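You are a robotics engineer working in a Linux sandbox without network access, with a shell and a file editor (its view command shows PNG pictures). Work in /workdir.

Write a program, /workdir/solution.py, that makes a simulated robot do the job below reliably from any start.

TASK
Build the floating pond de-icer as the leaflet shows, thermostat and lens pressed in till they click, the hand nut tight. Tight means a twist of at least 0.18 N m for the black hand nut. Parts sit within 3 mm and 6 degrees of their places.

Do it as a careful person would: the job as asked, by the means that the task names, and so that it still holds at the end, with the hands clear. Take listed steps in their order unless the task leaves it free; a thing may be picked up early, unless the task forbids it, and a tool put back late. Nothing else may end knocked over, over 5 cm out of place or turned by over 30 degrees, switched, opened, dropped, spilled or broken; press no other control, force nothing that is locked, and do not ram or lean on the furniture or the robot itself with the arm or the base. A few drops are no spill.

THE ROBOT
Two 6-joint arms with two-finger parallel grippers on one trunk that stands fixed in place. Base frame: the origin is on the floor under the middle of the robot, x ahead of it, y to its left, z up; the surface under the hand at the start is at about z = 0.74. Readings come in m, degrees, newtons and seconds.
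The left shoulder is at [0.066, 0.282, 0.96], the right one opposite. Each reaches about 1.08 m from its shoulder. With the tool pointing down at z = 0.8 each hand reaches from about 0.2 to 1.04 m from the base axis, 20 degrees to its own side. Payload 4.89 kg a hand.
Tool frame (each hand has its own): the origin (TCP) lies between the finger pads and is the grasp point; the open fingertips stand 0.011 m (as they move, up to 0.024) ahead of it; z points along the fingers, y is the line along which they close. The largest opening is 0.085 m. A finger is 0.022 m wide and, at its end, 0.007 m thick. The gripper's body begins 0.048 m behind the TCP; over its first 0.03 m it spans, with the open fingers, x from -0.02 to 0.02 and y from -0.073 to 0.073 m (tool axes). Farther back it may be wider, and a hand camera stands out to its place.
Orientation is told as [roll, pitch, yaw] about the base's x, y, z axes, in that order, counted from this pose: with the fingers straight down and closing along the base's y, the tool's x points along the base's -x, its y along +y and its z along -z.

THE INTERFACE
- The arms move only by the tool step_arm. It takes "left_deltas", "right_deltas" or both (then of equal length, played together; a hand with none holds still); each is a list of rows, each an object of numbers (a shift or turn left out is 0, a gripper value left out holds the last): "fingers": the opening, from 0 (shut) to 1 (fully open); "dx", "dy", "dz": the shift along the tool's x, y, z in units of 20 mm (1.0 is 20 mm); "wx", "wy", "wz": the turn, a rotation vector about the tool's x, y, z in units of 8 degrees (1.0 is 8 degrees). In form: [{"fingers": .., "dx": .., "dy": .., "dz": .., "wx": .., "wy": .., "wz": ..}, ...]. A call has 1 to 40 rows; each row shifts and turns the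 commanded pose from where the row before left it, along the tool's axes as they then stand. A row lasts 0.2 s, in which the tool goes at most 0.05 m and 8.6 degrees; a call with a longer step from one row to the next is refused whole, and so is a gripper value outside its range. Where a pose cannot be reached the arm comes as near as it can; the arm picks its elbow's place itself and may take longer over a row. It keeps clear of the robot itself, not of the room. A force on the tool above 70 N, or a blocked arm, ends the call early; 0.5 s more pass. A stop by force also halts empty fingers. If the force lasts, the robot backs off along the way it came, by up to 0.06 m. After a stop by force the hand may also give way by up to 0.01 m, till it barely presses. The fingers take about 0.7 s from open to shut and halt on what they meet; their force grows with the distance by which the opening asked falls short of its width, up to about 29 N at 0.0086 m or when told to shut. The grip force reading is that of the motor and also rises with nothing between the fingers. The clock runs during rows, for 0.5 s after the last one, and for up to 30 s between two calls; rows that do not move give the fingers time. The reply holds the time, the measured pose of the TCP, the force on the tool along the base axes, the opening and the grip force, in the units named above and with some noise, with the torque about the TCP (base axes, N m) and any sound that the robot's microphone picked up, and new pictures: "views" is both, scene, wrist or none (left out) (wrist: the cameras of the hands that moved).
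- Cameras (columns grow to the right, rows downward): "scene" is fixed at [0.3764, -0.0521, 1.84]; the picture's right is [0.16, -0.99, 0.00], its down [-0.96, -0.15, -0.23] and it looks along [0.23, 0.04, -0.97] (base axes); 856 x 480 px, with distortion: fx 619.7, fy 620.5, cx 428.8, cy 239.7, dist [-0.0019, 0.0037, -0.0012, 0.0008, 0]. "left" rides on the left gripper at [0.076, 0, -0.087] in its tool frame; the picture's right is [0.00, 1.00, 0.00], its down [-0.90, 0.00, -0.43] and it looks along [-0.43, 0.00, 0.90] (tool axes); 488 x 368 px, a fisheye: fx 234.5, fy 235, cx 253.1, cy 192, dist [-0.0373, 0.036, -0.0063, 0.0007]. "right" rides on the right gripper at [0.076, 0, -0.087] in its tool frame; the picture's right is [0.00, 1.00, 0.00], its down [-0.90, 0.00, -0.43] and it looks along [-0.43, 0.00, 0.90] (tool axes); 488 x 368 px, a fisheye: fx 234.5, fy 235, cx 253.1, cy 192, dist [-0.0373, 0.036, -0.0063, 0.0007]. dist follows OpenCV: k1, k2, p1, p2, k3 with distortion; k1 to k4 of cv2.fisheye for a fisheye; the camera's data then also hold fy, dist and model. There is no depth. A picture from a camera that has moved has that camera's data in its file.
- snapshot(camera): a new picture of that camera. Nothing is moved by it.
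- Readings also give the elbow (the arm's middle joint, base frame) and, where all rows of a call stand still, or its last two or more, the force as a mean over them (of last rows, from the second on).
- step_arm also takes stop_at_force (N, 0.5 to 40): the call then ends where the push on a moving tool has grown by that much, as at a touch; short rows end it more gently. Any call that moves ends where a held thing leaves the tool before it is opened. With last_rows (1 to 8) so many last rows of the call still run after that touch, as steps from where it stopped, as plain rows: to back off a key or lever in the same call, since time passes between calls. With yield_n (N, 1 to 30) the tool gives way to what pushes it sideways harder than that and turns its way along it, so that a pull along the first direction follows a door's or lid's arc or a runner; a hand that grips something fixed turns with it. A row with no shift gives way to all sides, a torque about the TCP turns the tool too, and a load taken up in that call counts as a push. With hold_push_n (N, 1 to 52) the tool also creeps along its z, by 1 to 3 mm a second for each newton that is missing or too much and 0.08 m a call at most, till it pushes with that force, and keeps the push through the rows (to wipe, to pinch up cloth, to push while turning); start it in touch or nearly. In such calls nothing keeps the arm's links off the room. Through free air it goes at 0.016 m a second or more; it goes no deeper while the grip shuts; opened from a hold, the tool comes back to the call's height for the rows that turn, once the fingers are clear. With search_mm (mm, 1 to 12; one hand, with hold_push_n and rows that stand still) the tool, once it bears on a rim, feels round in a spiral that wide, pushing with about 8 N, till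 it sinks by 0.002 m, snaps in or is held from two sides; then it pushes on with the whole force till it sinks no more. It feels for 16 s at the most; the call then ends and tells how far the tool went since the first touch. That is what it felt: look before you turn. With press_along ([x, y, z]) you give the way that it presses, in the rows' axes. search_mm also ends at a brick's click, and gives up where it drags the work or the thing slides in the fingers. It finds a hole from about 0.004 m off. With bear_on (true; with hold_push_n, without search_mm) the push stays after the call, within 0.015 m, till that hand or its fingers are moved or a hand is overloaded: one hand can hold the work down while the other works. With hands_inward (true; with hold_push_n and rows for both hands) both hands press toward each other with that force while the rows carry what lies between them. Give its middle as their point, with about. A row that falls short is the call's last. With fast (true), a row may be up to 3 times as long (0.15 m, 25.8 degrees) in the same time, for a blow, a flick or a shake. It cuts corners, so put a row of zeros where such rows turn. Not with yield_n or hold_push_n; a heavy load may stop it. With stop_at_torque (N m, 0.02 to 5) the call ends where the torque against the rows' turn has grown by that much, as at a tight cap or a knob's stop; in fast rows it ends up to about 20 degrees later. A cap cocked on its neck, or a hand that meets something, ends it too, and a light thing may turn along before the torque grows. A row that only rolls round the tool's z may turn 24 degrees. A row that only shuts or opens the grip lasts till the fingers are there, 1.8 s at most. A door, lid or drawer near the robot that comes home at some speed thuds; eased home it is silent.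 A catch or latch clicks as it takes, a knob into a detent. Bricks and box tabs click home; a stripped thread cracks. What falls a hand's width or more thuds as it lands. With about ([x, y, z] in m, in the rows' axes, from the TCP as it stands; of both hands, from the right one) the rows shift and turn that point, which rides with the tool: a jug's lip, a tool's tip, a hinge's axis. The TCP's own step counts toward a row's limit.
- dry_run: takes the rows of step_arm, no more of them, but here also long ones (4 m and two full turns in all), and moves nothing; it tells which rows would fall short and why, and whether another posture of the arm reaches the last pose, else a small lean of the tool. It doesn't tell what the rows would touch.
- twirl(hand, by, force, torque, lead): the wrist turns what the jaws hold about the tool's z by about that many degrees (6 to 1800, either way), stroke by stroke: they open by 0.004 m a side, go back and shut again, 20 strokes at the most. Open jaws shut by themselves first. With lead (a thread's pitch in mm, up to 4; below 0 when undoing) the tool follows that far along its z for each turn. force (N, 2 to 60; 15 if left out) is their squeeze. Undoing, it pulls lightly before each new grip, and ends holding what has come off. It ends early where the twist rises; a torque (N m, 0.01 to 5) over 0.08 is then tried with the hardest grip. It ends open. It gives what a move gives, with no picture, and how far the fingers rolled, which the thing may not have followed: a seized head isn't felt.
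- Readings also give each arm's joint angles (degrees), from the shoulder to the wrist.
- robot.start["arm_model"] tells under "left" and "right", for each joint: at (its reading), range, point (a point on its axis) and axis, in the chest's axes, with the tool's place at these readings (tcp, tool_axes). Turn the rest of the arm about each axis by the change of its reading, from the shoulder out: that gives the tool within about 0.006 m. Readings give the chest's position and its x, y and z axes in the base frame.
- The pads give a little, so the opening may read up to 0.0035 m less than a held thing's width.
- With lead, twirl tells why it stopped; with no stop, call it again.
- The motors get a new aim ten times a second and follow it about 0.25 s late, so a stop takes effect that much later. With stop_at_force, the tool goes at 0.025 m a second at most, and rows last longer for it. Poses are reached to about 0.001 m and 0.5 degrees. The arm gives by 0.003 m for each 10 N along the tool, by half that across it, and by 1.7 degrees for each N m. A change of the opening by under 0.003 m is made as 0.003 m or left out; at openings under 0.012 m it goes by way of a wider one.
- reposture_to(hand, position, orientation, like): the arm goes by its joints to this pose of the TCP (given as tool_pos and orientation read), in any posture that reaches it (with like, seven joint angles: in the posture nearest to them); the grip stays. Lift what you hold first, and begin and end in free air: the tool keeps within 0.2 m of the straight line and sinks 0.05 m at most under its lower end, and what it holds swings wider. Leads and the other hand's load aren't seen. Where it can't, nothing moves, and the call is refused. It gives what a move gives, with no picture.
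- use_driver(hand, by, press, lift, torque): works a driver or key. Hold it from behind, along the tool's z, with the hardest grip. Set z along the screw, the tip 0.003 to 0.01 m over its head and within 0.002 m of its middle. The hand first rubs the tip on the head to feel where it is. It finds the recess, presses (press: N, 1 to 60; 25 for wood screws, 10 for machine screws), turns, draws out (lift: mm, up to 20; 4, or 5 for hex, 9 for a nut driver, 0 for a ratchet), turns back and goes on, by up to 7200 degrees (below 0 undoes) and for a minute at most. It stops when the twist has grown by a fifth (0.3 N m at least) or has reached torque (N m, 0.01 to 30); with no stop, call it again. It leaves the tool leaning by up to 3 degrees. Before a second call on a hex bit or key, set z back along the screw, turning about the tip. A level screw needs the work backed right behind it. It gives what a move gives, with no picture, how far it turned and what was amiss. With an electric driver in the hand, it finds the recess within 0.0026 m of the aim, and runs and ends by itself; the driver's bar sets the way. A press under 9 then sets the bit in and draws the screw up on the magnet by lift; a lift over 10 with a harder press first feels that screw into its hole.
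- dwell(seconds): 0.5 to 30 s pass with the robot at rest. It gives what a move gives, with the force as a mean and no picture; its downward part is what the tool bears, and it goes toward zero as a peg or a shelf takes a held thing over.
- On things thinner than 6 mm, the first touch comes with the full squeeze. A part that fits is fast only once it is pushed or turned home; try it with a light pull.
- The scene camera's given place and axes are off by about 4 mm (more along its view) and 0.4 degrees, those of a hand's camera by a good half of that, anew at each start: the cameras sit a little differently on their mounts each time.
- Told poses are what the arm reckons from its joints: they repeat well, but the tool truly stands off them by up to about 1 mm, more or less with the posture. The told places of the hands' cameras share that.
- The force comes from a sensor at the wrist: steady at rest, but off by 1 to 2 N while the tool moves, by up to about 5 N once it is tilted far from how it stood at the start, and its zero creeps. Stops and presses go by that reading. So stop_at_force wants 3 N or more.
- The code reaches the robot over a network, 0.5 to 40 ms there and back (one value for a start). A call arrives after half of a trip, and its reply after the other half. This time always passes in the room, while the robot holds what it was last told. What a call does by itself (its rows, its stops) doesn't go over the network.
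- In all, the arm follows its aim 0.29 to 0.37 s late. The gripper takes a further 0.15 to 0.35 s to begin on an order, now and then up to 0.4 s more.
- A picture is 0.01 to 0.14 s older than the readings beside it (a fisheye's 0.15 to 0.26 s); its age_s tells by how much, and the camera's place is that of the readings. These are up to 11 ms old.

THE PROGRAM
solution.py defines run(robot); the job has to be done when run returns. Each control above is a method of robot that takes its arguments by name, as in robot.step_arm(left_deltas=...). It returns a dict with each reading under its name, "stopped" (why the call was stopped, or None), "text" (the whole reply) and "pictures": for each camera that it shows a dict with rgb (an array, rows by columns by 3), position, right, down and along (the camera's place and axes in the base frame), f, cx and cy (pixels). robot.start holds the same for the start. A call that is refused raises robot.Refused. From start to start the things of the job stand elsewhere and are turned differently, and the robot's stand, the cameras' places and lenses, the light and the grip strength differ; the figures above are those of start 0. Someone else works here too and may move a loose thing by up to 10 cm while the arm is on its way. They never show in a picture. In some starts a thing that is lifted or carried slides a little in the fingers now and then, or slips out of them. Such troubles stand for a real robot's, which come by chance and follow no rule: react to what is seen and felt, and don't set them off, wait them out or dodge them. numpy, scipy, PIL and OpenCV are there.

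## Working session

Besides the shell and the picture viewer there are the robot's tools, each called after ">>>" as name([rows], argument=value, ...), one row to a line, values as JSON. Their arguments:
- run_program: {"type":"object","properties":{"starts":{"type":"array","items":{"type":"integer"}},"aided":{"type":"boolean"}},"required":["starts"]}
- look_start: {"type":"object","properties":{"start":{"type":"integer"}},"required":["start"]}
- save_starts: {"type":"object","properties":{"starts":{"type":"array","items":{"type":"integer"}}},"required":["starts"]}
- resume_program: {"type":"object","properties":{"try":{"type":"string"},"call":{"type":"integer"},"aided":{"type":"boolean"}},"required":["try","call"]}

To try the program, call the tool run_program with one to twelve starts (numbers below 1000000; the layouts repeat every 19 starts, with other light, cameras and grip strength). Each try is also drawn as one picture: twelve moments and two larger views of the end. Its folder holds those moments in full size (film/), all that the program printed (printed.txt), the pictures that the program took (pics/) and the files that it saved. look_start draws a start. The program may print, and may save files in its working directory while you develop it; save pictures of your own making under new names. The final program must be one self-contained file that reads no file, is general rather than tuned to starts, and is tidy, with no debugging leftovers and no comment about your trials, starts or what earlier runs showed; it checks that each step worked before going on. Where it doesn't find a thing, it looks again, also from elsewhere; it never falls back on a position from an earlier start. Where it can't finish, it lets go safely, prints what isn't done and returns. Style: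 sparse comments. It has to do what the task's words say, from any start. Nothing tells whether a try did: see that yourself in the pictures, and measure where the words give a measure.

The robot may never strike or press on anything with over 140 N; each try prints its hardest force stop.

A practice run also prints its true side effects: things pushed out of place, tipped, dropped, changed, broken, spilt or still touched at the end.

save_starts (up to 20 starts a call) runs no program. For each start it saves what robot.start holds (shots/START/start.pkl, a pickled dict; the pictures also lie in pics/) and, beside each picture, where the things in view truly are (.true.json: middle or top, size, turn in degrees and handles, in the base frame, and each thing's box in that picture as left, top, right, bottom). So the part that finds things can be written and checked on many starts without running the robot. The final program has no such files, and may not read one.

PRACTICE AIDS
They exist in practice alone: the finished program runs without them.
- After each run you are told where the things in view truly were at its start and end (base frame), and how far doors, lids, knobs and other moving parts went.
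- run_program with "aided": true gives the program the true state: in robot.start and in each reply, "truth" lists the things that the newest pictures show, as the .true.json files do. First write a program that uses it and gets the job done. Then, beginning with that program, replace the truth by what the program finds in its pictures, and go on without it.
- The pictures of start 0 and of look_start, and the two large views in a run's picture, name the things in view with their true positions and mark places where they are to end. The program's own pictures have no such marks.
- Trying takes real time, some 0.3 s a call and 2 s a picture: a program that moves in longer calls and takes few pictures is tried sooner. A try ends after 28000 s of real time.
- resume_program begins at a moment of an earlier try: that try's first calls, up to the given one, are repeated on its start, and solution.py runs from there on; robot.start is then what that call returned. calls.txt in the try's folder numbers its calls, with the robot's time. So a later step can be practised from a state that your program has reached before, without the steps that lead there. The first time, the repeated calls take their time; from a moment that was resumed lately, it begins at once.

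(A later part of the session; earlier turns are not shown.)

>>> run_program(starts=[53,71,72,73,74,75,76,77,78,79,80,81], aided=true)

```text
start 53: the program ran to its end; ended at 948 s after 434 calls; force stops 0; side effects: none; picture: runs/023_start53/film.png
truly, at the start (base frame, m): slotted heater guard middle [0.677, -0.061, 0.79], turned -82.0 degrees; heating element middle [0.506, -0.138, 0.774], turned -69.0 degrees; ring float middle [0.685, 0.156, 0.759], turned 175.0 degrees; teal cover middle [0.668, -0.31, 0.748], turned -128.0 degrees; red thermostat middle [0.792, 0.011, 0.748], turned 139.0 degrees; black hand nut middle [0.839, -0.327, 0.749], turned 172.0 degrees; amber lens middle [0.869, 0.2, 0.748], turned 14.0 degrees; leaflet middle [0.949, -0.05, 0.873], turned -90.0 degrees
truly, at the end (base frame, m): slotted heater guard middle [0.479, 0.06, 0.79], turned -94.0 degrees; heating element middle [0.48, 0.06, 0.784], turned -93.0 degrees; ring float middle [0.479, 0.06, 0.79], turned 173.0 degrees; teal cover middle [0.48, 0.06, 0.817], turned -94.0 degrees; black hand nut middle [0.479, 0.06, 0.835], turned -85.0 degrees; amber lens middle [0.445, 0.062, 0.825], turned -170.0 degrees
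382 Trying again: the cover has slipped out of the fingers.
410 Trying again: the cover has slipped out of the fingers.
488 Trying again: the nut has slipped out of the fingers.
870 Trying again: the lens has slipped out of the fingers.
END 948 s, cpu 34 calls 434 views 109

start 71: the program ran to its end; ended at 767 s after 357 calls; force stops 0; side effects: none; picture: runs/023_start71/film.png
truly, at the start (base frame, m): slotted heater guard middle [0.772, 0.106, 0.79], turned -85.0 degrees; heating element middle [0.64, -0.063, 0.774], turned -153.0 degrees; ring float middle [0.763, 0.334, 0.759], turned -140.0 degrees; teal cover middle [0.802, -0.084, 0.748], turned -85.0 degrees; red thermostat middle [0.899, 0.112, 0.748], turned -25.0 degrees; black hand nut middle [0.735, -0.215, 0.749], turned -15.0 degrees; amber lens middle [0.853, 0.548, 0.748], turned -151.0 degrees
truly, at the end (base frame, m): slotted heater guard middle [0.518, 0.098, 0.79], turned -94.0 degrees; heating element middle [0.518, 0.098, 0.784], turned -94.0 degrees; ring float middle [0.519, 0.099, 0.79], turned -157.0 degrees; teal cover middle [0.518, 0.098, 0.817], turned -95.0 degrees; black hand nut middle [0.518, 0.098, 0.835], turned -41.0 degrees; amber lens middle [0.483, 0.101, 0.825], turned -155.0 degrees
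END 767 s, cpu 25 calls 357 views 89

start 72: the program ran to its end; ended at 852 s after 386 calls; force stops 0; side effects: none; picture: runs/023_start72/film.png
truly, at the start (base frame, m): slotted heater guard middle [0.677, -0.061, 0.79], turned -82.0 degrees; heating element middle [0.506, -0.138, 0.774], turned -69.0 degrees; ring float middle [0.685, 0.156, 0.759], turned 175.0 degrees; teal cover middle [0.668, -0.31, 0.748], turned -128.0 degrees; red thermostat middle [0.792, 0.011, 0.748], turned 139.0 degrees; black hand nut middle [0.839, -0.327, 0.749], turned 172.0 degrees; amber lens middle [0.869, 0.2, 0.748], turned 14.0 degrees; leaflet middle [0.949, -0.05, 0.873], turned -90.0 degrees
truly, at the end (base frame, m): slotted heater guard middle [0.456, 0.063, 0.79], turned -91.0 degrees; heating element middle [0.457, 0.062, 0.784], turned -91.0 degrees; ring float middle [0.458, 0.063, 0.79], turned 164.0 degrees; teal cover middle [0.456, 0.063, 0.817], turned -91.0 degrees; black hand nut middle [0.456, 0.063, 0.835], turned 142.0 degrees; amber lens middle [0.421, 0.063, 0.825], turned -120.0 degrees
344 Trying again: the float has slid in the fingers.
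END 852 s, cpu 26 calls 386 views 96

start 73: the program ran to its end; ended at 1031 s after 476 calls; force stops 0; side effects: none; picture: runs/023_start73/film.png
truly, at the start (base frame, m): slotted heater guard middle [0.623, -0.041, 0.79], turned -135.0 degrees; heating element middle [0.433, -0.027, 0.774], turned -95.0 degrees; ring float middle [0.508, 0.216, 0.759], turned -68.0 degrees; teal cover middle [0.745, -0.346, 0.748], turned 41.0 degrees; red thermostat middle [0.604, -0.192, 0.748], turned 25.0 degrees; black hand nut middle [0.528, -0.382, 0.749], turned 76.0 degrees; amber lens middle [0.75, 0.324, 0.748], turned 176.0 degrees; leaflet middle [0.899, 0.0, 0.873], turned -90.0 degrees
truly, at the end (base frame, m): slotted heater guard middle [0.619, 0.0, 0.79], turned -92.0 degrees; heating element middle [0.62, 0.0, 0.784], turned -92.0 degrees; ring float middle [0.619, 0.001, 0.79], turned -69.0 degrees; teal cover middle [0.619, 0.0, 0.817], turned -92.0 degrees; black hand nut middle [0.619, 0.0, 0.835], turned 52.0 degrees; amber lens middle [0.584, 0.001, 0.825], turned -178.0 degrees
392 Trying again: the cover has slipped out of the fingers.
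780 Trying again: the lens has slipped out of the fingers.
816 Trying again: the lens has slipped out of the fingers.
922 Trying again: the lens has slipped out of the fingers.
END 1031 s, cpu 31 calls 476 views 125

start 74: the program ran to its end; ended at 761 s after 353 calls; force stops 0; side effects: none; picture: runs/023_start74/film.png
truly, at the start (base frame, m): slotted heater guard middle [0.814, 0.098, 0.79], turned -18.0 degrees; heating element middle [0.706, -0.109, 0.774], turned -52.0 degrees; ring float middle [0.779, 0.394, 0.759], turned 114.0 degrees; teal cover middle [0.905, -0.265, 0.748], turned -175.0 degrees; red thermostat middle [0.75, -0.22, 0.748], turned -71.0 degrees; black hand nut middle [0.832, -0.162, 0.749], turned -19.0 degrees; amber lens middle [0.676, 0.072, 0.748], turned 31.0 degrees
truly, at the end (base frame, m): slotted heater guard middle [0.47, 0.04, 0.79], turned -97.0 degrees; heating element middle [0.47, 0.04, 0.784], turned -96.0 degrees; ring float middle [0.47, 0.041, 0.79], turned 92.0 degrees; teal cover middle [0.47, 0.04, 0.817], turned -97.0 degrees; black hand nut middle [0.47, 0.04, 0.835], turned -44.0 degrees; amber lens middle [0.436, 0.045, 0.825], turned -106.0 degrees
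94 Trying again: the views of the guard disagree.
208 Trying again: the thermostat has slipped out of the fingers.
END 761 s, cpu 27 calls 353 views 92

start 75: the program ran to its end; ended at 772 s after 347 calls; force stops 0; side effects: none; picture: runs/023_start75/film.png
truly, at the start (base frame, m): slotted heater guard middle [0.714, -0.105, 0.79], turned -91.0 degrees; heating element middle [0.487, -0.195, 0.774], turned 78.0 degrees; ring float middle [0.622, 0.117, 0.759], turned -64.0 degrees; teal cover middle [0.752, -0.295, 0.748], turned -113.0 degrees; red thermostat middle [0.598, -0.453, 0.748], turned 34.0 degrees; black hand nut middle [0.535, -0.453, 0.749], turned 146.0 degrees; amber lens middle [0.77, 0.195, 0.748], turned -169.0 degrees; leaflet middle [0.94, 0.022, 0.873], turned -88.0 degrees
truly, at the end (base frame, m): slotted heater guard middle [0.422, 0.001, 0.79], turned -89.0 degrees; heating element middle [0.422, 0.002, 0.784], turned -89.0 degrees; ring float middle [0.422, 0.002, 0.79], turned -48.0 degrees; teal cover middle [0.422, 0.002, 0.817], turned -89.0 degrees; black hand nut middle [0.422, 0.001, 0.835], turned 144.0 degrees; amber lens middle [0.387, 0.002, 0.825], turned -161.0 degrees
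END 772 s, cpu 25 calls 347 views 86

start 76: the program ran to its end; ended at 829 s after 375 calls; force stops 0; side effects: none; picture: runs/023_start76/film.png
truly, at the start (base frame, m): slotted heater guard middle [0.576, -0.025, 0.79], turned 28.0 degrees; heating element middle [0.593, -0.237, 0.774], turned 156.0 degrees; ring float middle [0.636, 0.197, 0.759], turned -177.0 degrees; teal cover middle [0.878, -0.359, 0.748], turned -72.0 degrees; red thermostat middle [0.711, -0.357, 0.748], turned 24.0 degrees; black hand nut middle [0.624, -0.45, 0.749], turned 122.0 degrees; amber lens middle [0.792, 0.228, 0.748], turned 64.0 degrees; leaflet middle [0.933, -0.033, 0.873], turned -88.0 degrees
truly, at the end (base frame, m): slotted heater guard middle [0.558, -0.017, 0.79], turned -90.0 degrees; heating element middle [0.559, -0.017, 0.784], turned -89.0 degrees; ring float middle [0.559, -0.016, 0.79], turned -172.0 degrees; teal cover middle [0.558, -0.017, 0.817], turned -90.0 degrees; black hand nut middle [0.558, -0.017, 0.835], turned 53.0 degrees; amber lens middle [0.523, -0.017, 0.825], turned -116.0 degrees
447 Trying again: the nut has slipped out of the fingers.
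END 829 s, cpu 28 calls 375 views 95

start 77: the program ran to its end; ended at 983 s after 458 calls; force stops 0; side effects: none; picture: runs/023_start77/film.png
truly, at the start (base frame, m): slotted heater guard middle [0.832, -0.05, 0.79], turned 164.0 degrees; heating element middle [0.591, -0.123, 0.774], turned 2.0 degrees; ring float middle [0.78, 0.178, 0.759], turned -76.0 degrees; teal cover middle [0.749, -0.274, 0.748], turned -147.0 degrees; red thermostat middle [0.835, -0.41, 0.748], turned -44.0 degrees; black hand nut middle [0.783, -0.403, 0.749], turned 112.0 degrees; amber lens middle [0.842, 0.323, 0.748], turned -80.0 degrees
truly, at the end (base frame, m): slotted heater guard middle [0.555, 0.08, 0.79], turned -95.0 degrees; heating element middle [0.556, 0.081, 0.784], turned -96.0 degrees; ring float middle [0.557, 0.081, 0.79], turned -80.0 degrees; teal cover middle [0.555, 0.081, 0.817], turned -97.0 degrees; black hand nut middle [0.555, 0.08, 0.835], turned 92.0 degrees; amber lens middle [0.521, 0.085, 0.825], turned 84.0 degrees
129 Trying again: the element has slipped out of the fingers.
292 Trying again: the thermostat has slipped out of the fingers.
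398 Trying again: the thermostat has slipped out of the fingers.
609 Trying again: the nut has slipped out of the fingers.
643 Trying again: the nut has slipped out of the fingers.
END 983 s, cpu 34 calls 458 views 119

start 78: the program ran to its end; ended at 788 s after 361 calls; force stops 0; side effects: none; picture: runs/023_start78/film.png
truly, at the start (base frame, m): slotted heater guard middle [0.697, -0.023, 0.79], turned -122.0 degrees; heating element middle [0.824, -0.445, 0.774], turned -57.0 degrees; ring float middle [0.692, 0.221, 0.759], turned -67.0 degrees; teal cover middle [0.744, -0.23, 0.748], turned 98.0 degrees; red thermostat middle [0.91, -0.201, 0.748], turned 114.0 degrees; black hand nut middle [0.894, -0.038, 0.749], turned 124.0 degrees; amber lens middle [0.855, 0.037, 0.748], turned 7.0 degrees
truly, at the end (base frame, m): slotted heater guard middle [0.563, 0.001, 0.79], turned -90.0 degrees; heating element middle [0.563, 0.001, 0.784], turned -91.0 degrees; ring float middle [0.563, 0.002, 0.79], turned -68.0 degrees; teal cover middle [0.563, 0.002, 0.817], turned -93.0 degrees; black hand nut middle [0.563, 0.001, 0.835], turned 96.0 degrees; amber lens middle [0.528, 0.003, 0.825], turned -113.0 degrees
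END 788 s, cpu 26 calls 361 views 89

start 79: the program ran to its end; ended at 823 s after 372 calls; force stops 0; side effects: none; picture: runs/023_start79/film.png
truly, at the start (base frame, m): slotted heater guard middle [0.743, 0.05, 0.79], turned -127.0 degrees; heating element middle [0.636, -0.238, 0.774], turned 42.0 degrees; ring float middle [0.8, 0.306, 0.759], turned 12.0 degrees; teal cover middle [0.673, -0.453, 0.748], turned -70.0 degrees; red thermostat middle [0.816, -0.204, 0.748], turned -36.0 degrees; black hand nut middle [0.778, -0.1, 0.749], turned 45.0 degrees; amber lens middle [0.875, 0.049, 0.748], turned 8.0 degrees
truly, at the end (base frame, m): slotted heater guard middle [0.563, -0.001, 0.79], turned -92.0 degrees; heating element middle [0.564, -0.001, 0.784], turned -93.0 degrees; ring float middle [0.565, -0.002, 0.79], turned 9.0 degrees; teal cover middle [0.564, -0.001, 0.817], turned -93.0 degrees; black hand nut middle [0.563, -0.001, 0.835], turned 3.0 degrees; amber lens middle [0.529, 0.001, 0.825], turned -153.0 degrees
314 Trying again: the float has moved.
END 823 s, cpu 27 calls 372 views 94

start 80: the program ran to its end; ended at 782 s after 360 calls; force stops 0; side effects: none; picture: runs/023_start80/film.png
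truly, at the start (base frame, m): slotted heater guard middle [0.774, 0.047, 0.79], turned -87.0 degrees; heating element middle [0.59, -0.035, 0.774], turned 1.0 degrees; ring float middle [0.662, 0.28, 0.759], turned -78.0 degrees; teal cover middle [0.869, -0.221, 0.748], turned 158.0 degrees; red thermostat middle [0.738, -0.261, 0.748], turned -6.0 degrees; black hand nut middle [0.745, -0.088, 0.749], turned 35.0 degrees; amber lens middle [0.839, 0.395, 0.748], turned 153.0 degrees
truly, at the end (base frame, m): slotted heater guard middle [0.499, 0.122, 0.79], turned -97.0 degrees; heating element middle [0.5, 0.121, 0.784], turned -98.0 degrees; ring float middle [0.499, 0.12, 0.79], turned -85.0 degrees; teal cover middle [0.499, 0.122, 0.817], turned -101.0 degrees; black hand nut middle [0.499, 0.122, 0.835], turned 0.0 degrees; amber lens middle [0.465, 0.129, 0.825], turned -154.0 degrees
END 782 s, cpu 25 calls 360 views 90

start 81: the program ran to its end; ended at 779 s after 361 calls; force stops 0; side effects: none; picture: runs/023_start81/film.png
truly, at the start (base frame, m): slotted heater guard middle [0.781, -0.042, 0.79], turned -101.0 degrees; heating element middle [0.558, -0.194, 0.774], turned -1.0 degrees; ring float middle [0.688, 0.184, 0.759], turned 10.0 degrees; teal cover middle [0.752, -0.243, 0.748], turned 126.0 degrees; red thermostat middle [0.668, -0.412, 0.748], turned 59.0 degrees; black hand nut middle [0.512, -0.319, 0.749], turned -114.0 degrees; amber lens middle [0.765, 0.351, 0.748], turned 66.0 degrees; leaflet middle [0.999, -0.05, 0.873], turned -90.0 degrees
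truly, at the end (base frame, m): slotted heater guard middle [0.54, -0.003, 0.79], turned -84.0 degrees; heating element middle [0.54, -0.004, 0.784], turned -84.0 degrees; ring float middle [0.54, -0.003, 0.79], turned 14.0 degrees; teal cover middle [0.54, -0.004, 0.817], turned -85.0 degrees; black hand nut middle [0.54, -0.003, 0.835], turned -121.0 degrees; amber lens middle [0.505, -0.006, 0.825], turned -150.0 degrees
128 Trying again: the element has slipped out of the fingers.
END 779 s, cpu 27 calls 361 views 92
```

```bash
cd /workdir && cat dev/make.sh && wc -l src/*.py && cat src/a_geom.py src/b_shapes.py
```

```text
#!/bin/bash
cd /workdir
if [ "$1" = final ]; then cat src/*.py > solution.py; else cat src/*.py dev/log.py $2 > solution.py; fi
python3 -c "import ast;ast.parse(open('solution.py').read())" && python3 solution.py && wc -l solution.py
  100 src/a_geom.py
  205 src/b_shapes.py
  228 src/c_view.py
  210 src/d_find.py
  175 src/e_arm.py
  137 src/f_bench.py
  268 src/g_handler.py
  405 src/h_job.py
 1728 total
"""Builds the floating pond de-icer: element, thermostat, float, cover, hand nut, lens."""
import collections
import functools
import itertools
import math
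from typing import NamedTuple

import cv2
import numpy as np
from scipy.spatial.transform import Rotation

MM = 0.001
TABLE, TABLE_WIDTH = 0.74, 1.3
FLIP, UPSIDE_DOWN = np.diag([-1.0, 1.0, -1.0, 1.0]), np.diag([1.0, -1.0, -1.0, 1.0])


class Unfinished(Exception):
    """The job cannot go on."""


class Setback(Exception):
    """One attempt at a step failed; the step may be tried again."""


class Blocked(Setback):
    """An arm met something on a way that seemed free."""


class Missing(Setback):
    """A part shows in no view of the table."""


# ---------------------------------------------------------------- poses

def shift(x=0.0, y=0.0, z=0.0):
    pose = np.eye(4)
    pose[:3, 3] = x, y, z
    return pose


def turn(axis, degrees):
    pose = np.eye(4)
    pose[:3, :3] = Rotation.from_euler(axis, degrees, degrees=True).as_matrix()
    return pose


def nudge(step):
    """Pose from a shift and a rotation vector."""
    pose = shift(*step[:3])
    pose[:3, :3] = Rotation.from_rotvec(step[3:]).as_matrix()
    return pose


def step_of(pose):
    return np.r_[pose[:3, 3], Rotation.from_matrix(pose[:3, :3]).as_rotvec()]


def raised(pose, height):
    return shift(z=height) @ pose


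def at_least(pose, height):
    return raised(pose, max(0.0, TABLE + height - pose[2, 3]))


def inv(pose):
    return np.linalg.inv(pose)


def apply(pose, points):
    return np.asarray(points) @ pose[:3, :3].T + pose[:3, 3]


def placed(x, y, height=0.0, yaw=0.0):
    return shift(x, y, TABLE + height) @ turn('z', yaw)


def heading(vector):
    return math.degrees(math.atan2(vector[1], vector[0]))


def wrap(degrees, period=360.0):
    return (degrees + period / 2) % period - period / 2


def angle_between(a, b):
    return math.degrees(math.atan2(np.linalg.norm(np.cross(a, b)), np.dot(a, b)))


def apart(a, b):
    """Level distance between two poses."""
    return float(np.linalg.norm(a[:2, 3] - b[:2, 3]))


def tip_reach(opening):
    """How far the fingertips stand ahead of the TCP."""
    return float(np.interp(opening / MM, [0, 16, 34, 46, 60, 73, 85],
                           [24, 24.5, 23.5, 21.9, 19, 15.4, 11])) * MM


# ---------------------------------------------------------------- shapes (given in mm)

class Shape:
    """Rings and boxes that hide things, with the edges that a camera sees on them."""

    SPACING = 2.0

    def __init__(self):
        self.rings, self.boxes, self.walls, self.tyres = [], [], [], []
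        self.points, self.tangents = np.zeros((0, 3)), np.zeros((0, 3))

    def ring(self, inner, outer, z0, z1, x=0.0):
        self.rings.append(np.array([x, inner, outer, z0, z1]) * MM)
        return self

    def box(self, low, high):
        self.boxes.append((np.minimum(low, high) * MM, np.maximum(low, high) * MM))
        return self

    def curve(self, points):
        points = np.asarray(points, float) * MM
        steps = np.diff(points, axis=0)
        self.points = np.vstack([self.points, points[:-1] + steps / 2])
        self.tangents = np.vstack([self.tangents, steps / np.linalg.norm(steps, axis=1)[:, None]])
        return self

    def circle(self, radius, z, x=0.0, lobes=0.0):
        count = int(np.clip(2 * np.pi * radius / 1.5, 24, 110))
        a = np.linspace(0, 2 * np.pi, count + 1)
        r = radius / math.cos(np.pi / count) + lobes * np.cos(8 * a)
        return self.curve(np.stack([x + r * np.cos(a), r * np.sin(a), np.full_like(a, z)], 1))

    def line(self, start, end):
        count = max(2, int(math.dist(start, end) / self.SPACING))
        return self.curve(np.linspace(start, end, count + 1))

    def wall(self, radius, z0, z1, x=0.0):
        """A round wall, seen as two lines."""
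        self.walls.append(np.array([x, radius, z0, z1]) * MM)
        return self

    def tyre(self, inner, outer, z0, z1, corner):
        """A ring with rounded corners, seen as two outlines."""
        self.tyres.append(np.array([inner, outer, z0, z1, corner]) * MM)
        return self

    def edges(self, eye):
        points, tangents = [self.points], [self.tangents]
        for x, radius, z0, z1 in self.walls:
            towards = math.atan2(eye[1], eye[0] - x)
            spread = math.acos(min(1.0, radius / max(math.hypot(eye[0] - x, eye[1]), 1e-9)))
            z = np.arange(z0 + 0.75 * MM, z1, 1.5 * MM)
            for a in (towards - spread, towards + spread):
                points.append(np.stack(np.broadcast_arrays(
                    x + radius * math.cos(a), radius * math.sin(a), z), 1))
                tangents.append(np.tile([0.0, 0.0, 1.0], (len(z), 1)))
        a = np.linspace(0, 2 * np.pi, 100, endpoint=False)
        radial = np.stack([np.cos(a), np.sin(a), 0 * a], 1)
        for inner, outer, z0, z1, corner in self.tyres:
            for side, centre in ((1, outer - corner), (-1, inner + corner)):
                rim = radial * centre + [0, 0, (z0 + z1) / 2]
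                for _ in range(3):
                    sight = eye - rim
                    normal = side * np.stack([sight[:, 2], -(sight * radial).sum(1)])
                    normal /= np.linalg.norm(normal, axis=0)
                    rim = radial * (centre + corner * normal[0])[:, None]
                    rim[:, 2] = np.where(normal[1] > 0, z1 - corner, z0 + corner) + corner * normal[1]
                points.append(rim)
                tangents.append(np.cross([0, 0, 1], radial))
        return np.vstack(points), np.vstack(tangents)

    def contains(self, points, margin=0.0):
        x, y, z = np.moveaxis(points, -1, 0)
        inside = np.zeros(x.shape, bool)
        for cx, inner, outer, z0, z1 in self.rings:
            r = np.hypot(x - cx, y)
            inside |= ((r < outer + margin) & (z > z0 - margin) & (z < z1 + margin)
                       & (r > inner - margin if inner else True))
        for low, high in self.boxes:
            inside |= ((points > low - margin) & (points < high + margin)).all(-1)
        for inner, outer, z0, z1, corner in self.tyres:
            r = np.hypot(x, y)
            inside |= np.hypot(r - np.clip(r, inner + corner, outer - corner),
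                               z - np.clip(z, z0 + corner, z1 - corner)) < corner + margin
        return inside

    def cloud(self):
        """Points over the surface of the rings and boxes."""
        def steps(low, high):
            return np.linspace(low, high, 2 + int((high - low) / 0.011))

        points = []
        for low, high in self.boxes:
            block = np.array(list(itertools.product(*map(steps, low, high))))
            points += list(block[((block == low) | (block == high)).any(1)])
        for x, inner, outer, z0, z1 in self.rings:
            points += [(x + r * math.cos(s / r), r * math.sin(s / r), z) for z in (z0, z1)
                       for r in steps(inner + 1e-4, outer) for s in steps(0, 2 * np.pi * r)]
        return np.array(points)


def guard_shape():
    s = Shape().ring(65.5, 73, 0, 36).ring(0, 5, 0, 101).ring(0, 15, 0, 10)
    s.box((13.5, -14.3, 0), (43, 14.3, 11))
    s.circle(73, 36).circle(65.5, 36).circle(73, 0).circle(15, 10).wall(5, 20, 88)
    s.line((13.5, -14, 11), (13.5, 14, 11)).line((43, -11, 11), (43, 11, 11))
    for side in (1, -1):
        s.box((20, side * 11.5, 0), (43, side * 14.3, 18))
        s.line((20, side * 14.3, 18), (43, side * 14.3, 18))
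        for a in (45, 135, 225, 315):
            s.line(*apply(turn('z', a), [(20, side * 3.5, 3), (57, side * 3.5, 3)]))
    return s


def element_shape():
    s = Shape().ring(5.4, 14, 0, 22.5).ring(8.6, 11.6, 0, 16, -31).ring(0, 8.5, 0, 69, 32.5)
    s.ring(48, 55, 0, 6).box((12, -11, 0), (54, 11, 15)).box((-40, -6, 0), (-10, 6, 8))
    s.circle(14, 22.5).circle(5.2, 22.5).circle(11.6, 16, -31).circle(8.9, 16, -31)
    s.circle(8.5, 68.5, 32.5).circle(8.5, 15, 32.5).wall(8.5, 15, 68, 32.5)
    s.line((15, 11, 15), (54, 11, 15)).line((15, -11, 15), (54, -11, 15))
    return s.line((54, -11, 15), (54, 11, 15))


def cover_shape():
    s = Shape().ring(0, 58, 0, 4).ring(5.5, 17, 0, 17).ring(8.4, 11.4, 0, 11, -35)
    s.circle(58, 4).circle(58, 0).circle(17, 17).circle(5.5, 17).circle(9.7, 4, 33)
    return s.circle(11.4, 11, -35).circle(8.3, 11, -35)


def nut_shape():
    s = Shape().ring(3.5, 15.3, -2.5, 8.5).ring(3.5, 8.3, -9.5, -2.5)
    s.circle(16.2, 8.5, lobes=0.7).circle(16.2, -2.5, lobes=0.7).circle(4.1, 9.5).wall(16.2, -2.5, 8.5)
    return s.circle(8.3, -9.5).circle(3.8, -9.5).wall(8.3, -9.5, -4.5)


def gripper_shape(opening):
    s = Shape().box((-22, -75, -150), (22, 75, -45))
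    half, tip = opening / MM / 2, tip_reach(opening) / MM
    for side in (1, -1):
        s.box((-12, side * (half - 0.5), tip + 1), (12, side * (half + 9), tip - 40))
        s.box((-15, side * (half + 4), tip - 18), (15, side * (half + 17), tip - 45))
        s.box((-21, side * (half - 3), tip - 38), (21, side * (half + 34), -50))
    return s


@functools.lru_cache
def hand_cloud(opening_mm):
    """Gripper, camera and wrist."""
    hand = gripper_shape(opening_mm * MM).box((20, -25, -125), (108, 25, -78))
    return hand.box((-48, -48, -300), (48, 48, -125)).cloud()


class Small:
    """A small round part that may stand, lie or stand on its top.

    Its sections, from the top down, each have a paint and a profile of (radius, z) about its middle.
    """

    def __init__(self, *sections):
        angles = np.linspace(0, 2 * np.pi, 32, endpoint=False)
        self.paints = [paint for paint, _ in sections]
        self.sections = [np.array([(r * math.cos(a), r * math.sin(a), z) for r, z in profile for a in angles]) * MM
                         for _, profile in sections]
        self.length = np.ptp(np.vstack(self.sections)[:, 2])

    def rise(self, pose):
        """How high its middle is when it rests turned like this."""
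        return -(np.vstack(self.sections) @ pose[2, :3]).min()


SMALLS = {
    'thermostat': Small(('red', [(8, -1.2), (8, 12.5)]), ('grey', [(8, -12.5), (8, -1.2)])),
    'lens': Small(('amber', [(8, -11), (8, 8), (6.5, 11)])),
    'nut': Small(('dark', [(16.3, -4.5), (16.3, 9.5)]), ('amber', [(8.3, -9.5), (8.3, -4.5)])),
}
PLUGS = ('thermostat', 'lens')

SHAPES = {
    'guard': guard_shape(),
    'element': element_shape(),
    'thermostat': Shape().ring(0, 8, -12.5, 12.5),
    'float': Shape().tyre(43.5, 87.8, 0.5, 38, 9.5),
    'cover': cover_shape(),
    'nut': nut_shape(),
    'lens': Shape().ring(0, 8, -11, 11),
}

# the room that a thing takes, however it is turned
BULKS = {
    'float': Shape().ring(0, 88, 0, 38),
    'guard': Shape().ring(0, 73, 0, 36).ring(0, 6, 0, 101),
    'cover': Shape().ring(0, 58, 0, 4).ring(0, 46, 0, 17),
    'element': Shape().ring(0, 55, 0, 22).ring(0, 42, 0, 70),
    'nut': Shape().ring(0, 18, -12, 16),
    'thermostat': Shape().ring(0, 15, -15, 15),
    'lens': Shape().ring(0, 14, -14, 14),
}
POST = Shape().ring(0, 80, 0, 1000)
LEAFLET, LEAFLET_LEAN = Shape().box((0, -212, 0), (200, 212, 308)), 29


def radius_of(name):
    return BULKS[name].rings[0][2]
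```

```bash
cd /workdir && cat src/c_view.py src/d_find.py
```

```text
# ---------------------------------------------------------------- pictures and edge fitting

def ramp(values, zero, one):
    return np.clip((values - zero) / (one - zero), 0, 1)


def grid(centre, half, step, height):
    """Level grid of points; x runs down the rows."""
    steps = np.arange(-round(half / step), round(half / step) + 1) * step
    return np.stack(np.broadcast_arrays(centre[0] + steps[:, None], centre[1] + steps, TABLE + height), -1)


class View:
    """A hand camera's picture, with the camera's pose and the gripper in front of it."""

    def __init__(self, picture, correction, gripper, wood=None):
        self.rgb = np.ascontiguousarray(picture['rgb'][..., :3])
        self.focal = np.array([picture['f'], picture['fy']])
        self.centre = np.array([picture['cx'], picture['cy']])
        self.dist = picture['dist']
        u, _, vt = np.linalg.svd(np.stack([picture[k] for k in ('right', 'down', 'along')], 1))
        self.told = shift(*picture['position'])
        self.told[:3, :3] = u @ vt
        self.correction, self.gripper, self.wood = correction, gripper, wood
        root = np.sqrt(self.rgb.astype(np.float32))
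        grey = root.mean(2, keepdims=True)
        self.tone = (2 * root - grey) * np.float32(12 / np.percentile(grey, 70))

    @property
    def pose(self):
        return self.told @ nudge(self.correction)

    def project(self, points):
        x, y, z = np.moveaxis(apply(inv(self.pose), points), -1, 0)
        r = np.hypot(x, y) + 1e-12
        t = np.arctan2(r, z)
        gain = t * np.polyval([*self.dist[3::-1], 1.0], t * t) / r
        return np.stack([x * gain, y * gain], -1) * self.focal + self.centre

    def in_frame(self, pixels):
        height, width = self.rgb.shape[:2]
        return (((pixels > 3) & (pixels < (width - 4, height - 4))).all(-1)
                & (np.linalg.norm(pixels - self.centre, axis=-1) < 1.02 * self.focal[0]))

    def sees(self, points, bodies=()):
        sight = self.pose[:3, 3] - points
        sight /= np.linalg.norm(sight, axis=1)[:, None]
        depths = np.r_[1:10:1.0, 10:40:2.0, 40:200:4.0] * MM
        rays = points[:, None] + sight[:, None] * depths[:, None]
        seen = self.in_frame(self.project(points))
        for shape, pose in [self.gripper, *bodies]:
            seen &= ~shape.contains(apply(inv(pose), rays), -0.25 * MM).any(1)
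        return seen

    def sample(self, image, pixels, order=cv2.INTER_LINEAR):
        pixels = pixels.astype(np.float32)
        return cv2.remap(image, pixels[..., 0], pixels[..., 1], order)

    def unhidden(self):
        """1 where the picture shows something other than the gripper."""
        rows, columns = np.indices(self.rgb.shape[:2])
        mask = self.in_frame(np.stack([columns, rows], -1)).astype(np.uint8)
        shape, pose = self.gripper
        for low, high in shape.boxes:
            points = np.array(list(itertools.product(*np.linspace(low, high, 6).T)))
            pixels = self.project(apply(pose, points)).round().astype(np.int32)
            cv2.fillConvexPoly(mask, cv2.convexHull(pixels), 0)
        return mask.astype(np.float32)

    def hues(self):
        """Log of red over green, of green over blue, and of the brightness."""
        rgb = cv2.GaussianBlur(self.rgb.astype(np.float32), (0, 0), 0.6) + 8
        return np.log(np.dstack([rgb[..., :2] / rgb[..., 1:], rgb.mean(2)]))

    def wood_hue(self):
        """The hue of the table top, which fills most of what lies below the camera."""
        points = grid(self.pose[:2, 3] + (0.1, 0), 0.2, 0.01, 0)
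        pixels = self.project(points)
        return np.median(self.sample(self.hues, pixels)[self.sample(self.unhidden, pixels) > 0.9], 0)[:2]

    def paints(self):
        """0..1 for each pixel and kind of surface, judged against the wood."""
        a, b, level = np.moveaxis(self.hues - np.float32([*self.wood, 0]), -1, 0)
        wood = ramp(np.hypot(a, b), 0.12, 0.06)
        lit = (wood > 0.5) & (self.unhidden > 0)
        level = level - (np.median(level[lit]) if lit.sum() > 2000 else np.percentile(level, 80))
        teal, warm = ramp(-a, 0.2, 0.35), ramp(a + b, 0.15, 0.4)
        grey = ramp(-a - b, 0.07, 0.18) * (1 - teal)
        wood = wood * ramp(level, -0.7, -0.45)
        return {'wood': wood, 'solid': 1 - wood, 'teal': teal, 'grey': grey,
                'dark': grey * ramp(-level, 0.15, 0.35), 'light': grey * ramp(level, -0.2, 0.05),
                'red': ramp(a - b, 0.15, 0.35) * ramp(a, 0.05, 0.15) * ramp(b, 0.2, 0.1),
                'amber': warm * ramp(b - a, -0.1, 0.03), 'orange': warm * ramp(np.abs(a - b - 0.08), 0.3, 0.15)}

    def matte(self, paint):
        """The share of each pixel that red or amber covers, whatever the shading."""
        rgb = self.rgb.astype(np.float32)
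        excess = rgb[..., 0] - (rgb[..., 1] * math.exp(self.wood[0]) + rgb[..., 2] * math.exp(sum(self.wood))) / 2
        near = np.ones((5, 5), np.uint8)
        peak = cv2.dilate(cv2.GaussianBlur(excess, (0, 0), 0.8), near)
        return np.clip(excess / np.maximum(peak, 12), 0, 1) * cv2.dilate(self.paints[paint], near)

    def tensor(self):
        gy, gx = np.gradient(cv2.GaussianBlur(self.tone, (0, 0), 0.7), axis=(0, 1))
        return np.stack([(gx * gx).sum(2), (gx * gy).sum(2), (gy * gy).sum(2)], -1)

    def edge_strength(self, pixels, normals):
        """0..1: how clearly an edge with that normal runs through these pixels."""
        xx, xy, yy = np.moveaxis(self.sample(self.tensor, pixels), -1, 0)
        nx, ny = normals[..., 0], normals[..., 1]
        across = np.maximum(nx * nx * xx + 2 * nx * ny * xy + ny * ny * yy, 0)
        clear = np.maximum(across - 3 * (xx + yy - across), 0)
        return np.sqrt(clear / (clear + 1.0))

    def nearest_edges(self, pixels, normals, reach):
        """Distance along each normal to the likeliest edge, and its contrast."""
        t = np.arange(-reach - 1, reach + 1.01, 0.5)
        line = pixels[:, None] + normals[:, None] * t[:, None]
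        side = (normals[:, ::-1] * (-1, 1))[:, None]
        profile = sum(self.sample(self.tone, line + k * side, cv2.INTER_CUBIC) for k in (-1, 0, 1)) / 3
        slope = np.linalg.norm(profile[:, 2:] - profile[:, :-2], axis=2)
        left, mid, right, t = slope[:, :-2], slope[:, 1:-1], slope[:, 2:], t[2:-2]
        merit = mid * ((mid >= left) & (mid > right)) * np.exp(-0.85 * (t / reach) ** 2)
        best = (np.arange(len(pixels)), merit.argmax(1))
        bend = np.minimum(left[best] - 2 * mid[best] + right[best], -1e-6)
        between = np.clip(0.25 * (left[best] - right[best]) / bend, -0.5, 0.5)
        return t[best[1]] + between, mid[best] * (merit[best] > 0)


class Trace:
    """The visible edge points of a shape in one view."""

    def __init__(self, view, shape, pose, bodies):
        points, tangents = shape.edges(apply(inv(pose), view.pose[:3, 3]))
        seen = view.sees(apply(pose, points), [(shape, pose), *bodies])
        self.view, self.points, self.tangents = view, points[seen], tangents[seen]

    def project(self, pose):
        pixels = self.view.project(apply(pose, self.points))
        along = self.view.project(apply(pose, self.points + 1e-4 * self.tangents)) - pixels
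        along /= np.linalg.norm(along, axis=1)[:, None] + 1e-12
        return pixels, along[:, ::-1] * (-1, 1)


def traces_of(views, shape, pose, bodies):
    traces = (Trace(view, shape, pose, bodies) for view in views)
    return [trace for trace in traces if len(trace.points) >= 10]


def search(views, shape, poses, bodies=()):
    """The pose among these whose edges the pictures show best, and its score."""
    poses = np.asarray(poses)
    scores, count = np.zeros(len(poses)), 0
    for trace in traces_of(views, shape, poses[len(poses) // 2], bodies):
        keep = slice(None, None, 1 + len(trace.points) // 220)
        ends = (trace.points[keep], trace.points[keep] + 1e-4 * trace.tangents[keep])
        here, there = (trace.view.project(p @ poses[:, :3, :3].transpose(0, 2, 1) + poses[:, None, :3, 3])
                       for p in ends)
        along = (there - here) / (np.linalg.norm(there - here, axis=2, keepdims=True) + 1e-12)
        scores += trace.view.edge_strength(here, along[..., ::-1] * (-1, 1)).sum(1)
        count += here.shape[1]
    return poses[scores.argmax()], scores.max() / max(count, 1)


def poses_round(pose, frame, **spans):
    """Poses near this one; spans give (half range, step) in mm or degrees along the frame's axes."""
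    axes = []
    for key in ('x', 'y', 'z', 'rx', 'ry', 'rz'):
        half, step = spans.get(key, (0, 1))
        count = int(round(half / step))
        axes.append(np.arange(-count, count + 1) * step * (MM if len(key) == 1 else np.pi / 180))
    steps = np.array(list(itertools.product(*axes)))
    moves = np.tile(np.eye(4), (len(steps), 1, 1))
    moves[:, :3, 3] = steps[:, :3]
    moves[:, :3, :3] = Rotation.from_rotvec(steps[:, 3:]).as_matrix()
    return frame @ moves @ inv(frame) @ pose


def refine(views, shape, pose, frame, spread, bodies=(), calibrate=False, reaches=(2.5, 2, 1.5, 1.5)):
    """Fits a shape to the edges. Returns its pose and the share of its edges that were found.

    spread says how far (mm, degrees) it may move along the frame's axes. With calibrate,
    the correction that the views share is fitted too.
    """
    units = np.array([MM] * 3 + [np.pi / 180] * 3)
    prior = np.maximum(spread, 1e-4) * units
    local, state, match = inv(frame) @ pose, np.zeros(6), 0.0
    if calibrate:
        correction = views[0].correction
        prior = np.r_[prior, np.array([3, 3, 5, 0.3, 0.3, 0.3]) * units]
    for reach in reaches:
        offsets, contrasts, slopes = [], [], []
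        for trace in traces_of(views, shape, pose, bodies):
            view = trace.view
            pixels, normals = trace.project(pose)
            offset, contrast = view.nearest_edges(pixels, normals, reach)
            world = apply(pose, trace.points)
            slope = np.stack([((view.project(world + 1e-5 * axis) - pixels) * normals).sum(1) / 1e-5
                              for axis in np.eye(3)], 1)
            blocks = []
            for sign, origin in [(1, frame @ shift(*state[:3]))] + [(-1, view.pose)] * calibrate:
                blocks += [sign * slope @ origin[:3, :3],
                           sign * np.cross(world - origin[:3, 3], slope) @ origin[:3, :3]]
            offsets.append(offset)
            contrasts.append(contrast)
            slopes.append(np.hstack(blocks))
        if not offsets:
            return pose, 0.0
        offset, contrast, slope = np.concatenate(offsets), np.concatenate(contrasts), np.vstack(slopes)
        trust = np.clip((contrast - 0.3) / 1.5, 0, 1) / 0.8 ** 2
        known = np.r_[state, correction] if calibrate else state
        step = np.zeros(len(prior))
        for _ in range(5):
            weight = trust / (1 + ((offset - slope @ step) / (0.3 * reach)) ** 2)
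            step = np.linalg.solve(slope.T @ (slope * weight[:, None]) + np.diag(prior ** -2.0),
                                   slope.T @ (weight * offset) - known / prior ** 2)
        state += step[:6]
        if calibrate:
            correction += step[6:]
        pose = frame @ nudge(state) @ local
        match = np.mean((np.abs(offset - slope @ step) < 0.7) & (contrast > 0.6))
    return pose, match


# ---------------------------------------------------------------- finding things by colour

def band(inner, outer):
    return lambda x, y: (np.hypot(x, y) >= inner) & (np.hypot(x, y) <= outer)


def strip(near, far, inner, outer):
    return lambda x, y: (x >= near) & (x <= far) & (np.abs(y) >= inner) & (np.abs(y) <= outer)


# paint, height and region (mm), and the share of the region that should have this paint
PATTERNS = {
    'leaflet': [('light', 5, strip(3, 12, 0, 205), 0.8), ('wood', 0, strip(-14, -5, 0, 205), 0.7),
                ('light', 5, strip(3, 12, 185, 205), 0.8), ('wood', 0, strip(-4, 12, 220, 240), 0.7),
                ('grey', 70, strip(20, 70, 0, 190), 0.6)],
    'float': [('dark', 32, band(52, 78), 0.85), ('wood', 10, band(0, 25), 0.5), ('wood', 20, band(98, 106), 0.6)],
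    'guard': [('dark', 32, band(65, 73), 0.7), ('orange', 10, band(15, 42), 0.08), ('wood', 32, band(82, 90), 0.5)],
    'cover': [('teal', 5, band(0, 55), 0.7), ('wood', 5, band(64, 70), 0.6)],
    'element': [('grey', 5, band(48, 55), 0.65), ('grey', 20, band(0, 13), 0.7), ('wood', 5, band(61, 68), 0.7),
                ('light', 5, band(48, 55), 0.3), ('wood', 5, band(20, 42), 0.35)],
    'nut': [('solid', 12, band(0, 15), 0.85), ('dark', 12, band(0, 17), 0.12), ('wood', 10, band(25, 31), 0.7)],
    'thermostat': [('red', 10, band(0, 6), 0.5), ('wood', 10, band(22, 28), 0.6)],
    'lens': [('amber', 10, band(0, 7), 0.6), ('wood', 10, band(20, 26), 0.6)],
}
FOUND = 0.7

# paint, its sign and places (mm) that tell how a part is turned
MARKS = {
    'guard': ('orange', 1, [(x, y, 11) for x in (22, 30, 38) for y in (-9, 0, 9)]),
    'element': ('dark', 1, [(32.5, 0, z) for z in range(20, 70, 6)]),
    'cover': ('teal', -1, [(x, y, 3) for x in (29, 33, 37) for y in (-4, 0, 4)]),
}


class Chart:
    """The table from above, merged from some views."""

    CELL = 3 * MM

    def __init__(self, views, centre, half):
        self.views = views
        self.points = grid(centre, half, self.CELL, 0)
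        self.sights = {}

    def layer(self, paint, height):
        """The paint at that height, times how well each cell is seen; and the latter."""
        if height not in self.sights:
            points = raised(np.eye(4), height * MM)[:3, 3] + self.points
            self.sights[height] = []
            for view in self.views:
                sight = view.pose[:3, 3] - points
                pixels = view.project(points).astype(np.float32)
                weight = view.sample(view.unhidden, pixels) * (sight[..., 2] / (sight ** 2).sum(2)) ** 2
                self.sights[height].append((view, pixels, weight.astype(np.float32)))
        total = sum(weight for _, _, weight in self.sights[height])
        merged = sum(view.sample(view.paints[paint], pixels) * weight for view, pixels, weight in self.sights[height])
        return merged / np.maximum(total, 0.3), np.minimum(total / 0.3, 1)

    def distance(self, pose):
        return np.linalg.norm(self.points[..., :2] - pose[:2, 3], axis=2)

    def shows(self, pose):
        near = self.distance(pose) < 0.04
        return near.any() and self.layer('wood', 10)[1][near].min() > 0.9

    def find(self, name, allowed=True, yaws=(0,)):
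        """The likeliest pose of a thing among the allowed cells, or None."""
        best, best_score = None, FOUND
        reach = 0.25 if name == 'leaflet' else 0.11
        layers = [self.layer(paint, height) for paint, height, _, _ in PATTERNS[name]]
        for yaw in yaws:
            x, y, _ = np.moveaxis(apply(turn('z', -yaw), grid((0, 0), reach, self.CELL, 0)) / MM, -1, 0)
            score = allowed
            for images, (_, _, region, share) in zip(layers, PATTERNS[name]):
                kernel = np.float32(region(x, y) / region(x, y).sum())
                have, shown = (cv2.filter2D(image, -1, kernel, borderType=cv2.BORDER_CONSTANT) for image in images)
                ratio = have / np.maximum(shown, 0.5) / share
                score = score * np.interp(ratio, (0, 1, 2), (0, 1, 1.15))
            cell = np.unravel_index(score.argmax(), score.shape)
            if score[cell] > best_score:
                best, best_score = placed(*self.points[cell][:2], 0, yaw), score[cell]
        return best

    def table_corner(self, leaflet):
        """The x of the table's near edge and the y of its right edge."""
        wood, seen = self.layer('wood', 0)
        xs, ys = self.points[:, 0, 0], self.points[0, :, 1]
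        rows, columns = xs < leaflet[0, 3] - 0.03, np.abs(ys) < 0.4
        near = xs[np.cumsum(wood[rows][:, columns].mean(1) - 0.8).argmin()]
        rows &= xs > near
        return near, ys[np.cumsum(wood[rows][:, ys < 0].mean(0) - 0.7).argmin()]


def fit_level(view, name, pose, bodies=(), span=4, twist=0):
    """Fits a level part that lies within span (mm) and twist (degrees) of this pose."""
    frame = shift(*pose[:3, 3])
    step = 1 if span < 5 else 2
    near = poses_round(pose, frame, x=(span, step), y=(span, step), rz=(twist, 2.5))
    pose, _ = search([view], SHAPES[name], near, bodies)
    return refine([view], SHAPES[name], pose, frame, [3, 3, 0, 0, 0, 4 * bool(twist)], bodies)


def fit_turned(view, name, pose, bodies=(), favour=0.0):
    """Fits a level part that may be turned any way; favour is the head start of the pose's own turn."""
    if name not in MARKS:
        return fit_level(view, name, pose, bodies, 8)
    paint, sign, marks = MARKS[name]
    frame, rated = shift(*pose[:3, 3]), []
    for yaw in range(0, 360, 15):
        near = poses_round(pose @ turn('z', yaw), frame, x=(8, 2), y=(8, 2), rz=(5, 5))
        best, score = search([view], SHAPES[name], near, bodies)
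        pixels = view.project(apply(best, np.array([marks]) * MM))
        rated.append((score + 0.2 * sign * view.sample(view.paints[paint], pixels).mean() + favour * (yaw == 0), best))
    return fit_level(view, name, max(rated, key=lambda entry: entry[0])[1], bodies, 2, 5)


def lying(pose):
    return abs(pose[2, 2]) < 0.9


def upright(pose):
    return pose[2, 2] > 0.9


def footing(pose):
    """The level frame on the table under a part; for one that lies, x points to its top."""
    return placed(*pose[:2, 3], 0, heading(pose[:3, 2] if lying(pose) else pose[:3, 0]))


def resting(name, x, y, yaw, pitch):
    """A small part on the table: at pitch 0 upright, at 90 with its top towards the yaw, at 180 on its top."""
    pose = placed(x, y, 0, yaw) @ turn('y', pitch)
    return raised(pose, SMALLS[name].rise(pose))


class Outline:
    """Rates poses of a small part by how its outline covers its colours in a view."""

    CELLS, SIDE = 300, 0.054

    def __init__(self, view, name, pose, with_metal=False):
        self.view, self.small = view, SMALLS[name]
        self.step = view.focal[0] * self.SIDE / self.CELLS / np.linalg.norm(view.pose[:3, 3] - pose[:3, 3])
        self.corner = view.project(pose[:3, 3]) - self.step * self.CELLS / 2
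        pixels = self.corner + self.step * np.indices((self.CELLS, self.CELLS)).transpose(2, 1, 0)
        area = view.sample(view.unhidden, pixels) * np.float32(self.SIDE / self.CELLS / MM) ** 2
        self.gains = []
        for paint in self.small.paints:
            if paint == 'grey':
                gain = (view.sample(view.paints[paint], pixels) - 0.3) * with_metal
            else:
                gain = 2 * ramp(view.sample(view.matte(paint), pixels, cv2.INTER_CUBIC), 0.25, 0.7) - 1
            self.gains.append(gain * area)
        self.full = max(float(np.maximum(self.gains[0], 0).sum()), 100.0)

    def rate(self, pose):
        """Covered area less stray area, in square mm."""
        sections = list(enumerate(self.small.sections))
        if apply(inv(pose), self.view.pose[:3, 3])[2] > 0:
            sections.reverse()
        labels = np.full((self.CELLS, self.CELLS), 255, np.uint8)
        for label, points in sections:
            cells = (self.view.project(apply(pose, points)) - self.corner) / self.step
            cv2.fillConvexPoly(labels, cv2.convexHull(np.int32(np.round(cells * 16))), label, shift=4)
        return sum(float(self.gains[label][labels == label].sum()) for label, _ in sections)

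    def climb(self, pose, frame, steps, rounds=5):
        """Improves the pose by halving steps (mm, degrees) along the frame's axes; returns it and its rating."""
        moves = np.diag(np.r_[np.multiply(steps[:3], MM), np.radians(steps[3:])])
        local, state, best = inv(frame) @ pose, np.zeros(6), self.rate(pose)
        for halving in range(rounds):
            for move in list(moves[moves.any(1)] / 2 ** halving) * 2:
                for sign in (1, -1):
                    while (rating := self.rate(frame @ nudge(state + sign * move) @ local)) > best:
                        state, best = state + sign * move, rating
        return frame @ nudge(state) @ local, best

    def settle(self, pose, step=2.0, rounds=5):
        """The same for a part that rests on the table."""
        return self.climb(pose, footing(pose), [step, step, 0, 0, 0, 4 * step * lying(pose)], rounds)


def fit_plug(view, name, pose, pitches):
    """Tells how a plug rests on the table. Returns its pose and the fit's quality."""
    outline = Outline(view, name, pose, with_metal=True)
    starts = [resting(name, *pose[:2, 3], yaw, pitch)
              for pitch in pitches for yaw in range(0, 360, 45 if pitch % 180 else 360)]
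    pose, _ = max((outline.settle(start, 3, 4) for start in starts), key=lambda fit: fit[1])
    ways = [pose] + [pose @ UPSIDE_DOWN] * int(abs(pose[2, 2]) < 0.1)
    pose, rating = max((outline.settle(way, 1) for way in ways), key=lambda fit: fit[1])
    return pose, rating / outline.full


def fit_nut(view, pose, bodies):
    """Fits the nut upright, leaning on its rim, on its side or on its top."""
    brass = shows_at(view, 'amber', raised(footing(pose), 0.016), 0.018) > 0.035
    starts = [resting('nut', *pose[:2, 3], yaw, pitch) for pitch in ((90, 180) if brass else (0, 35, 90))
              for yaw in range(0, 360 if pitch % 180 else 45, 15)]
    fits = (search([view], SHAPES['nut'], poses_round(start, footing(start), x=(8, 1), y=(8, 1), rz=(5, 5)), bodies)
            for start in starts)
    return fit_level(view, 'nut', max(fits, key=lambda fit: fit[1])[0], bodies, 2, 5)


def shows_at(view, paint, pose, radius):
    """The share of a disc that has this paint."""
    disc = [(x * radius, y * radius, 0) for x, y in itertools.product(np.linspace(-1, 1, 21), repeat=2)
            if math.hypot(x, y) <= 1]
    return view.sample(view.paints[paint], view.project(apply(pose, [disc]))).mean()
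```

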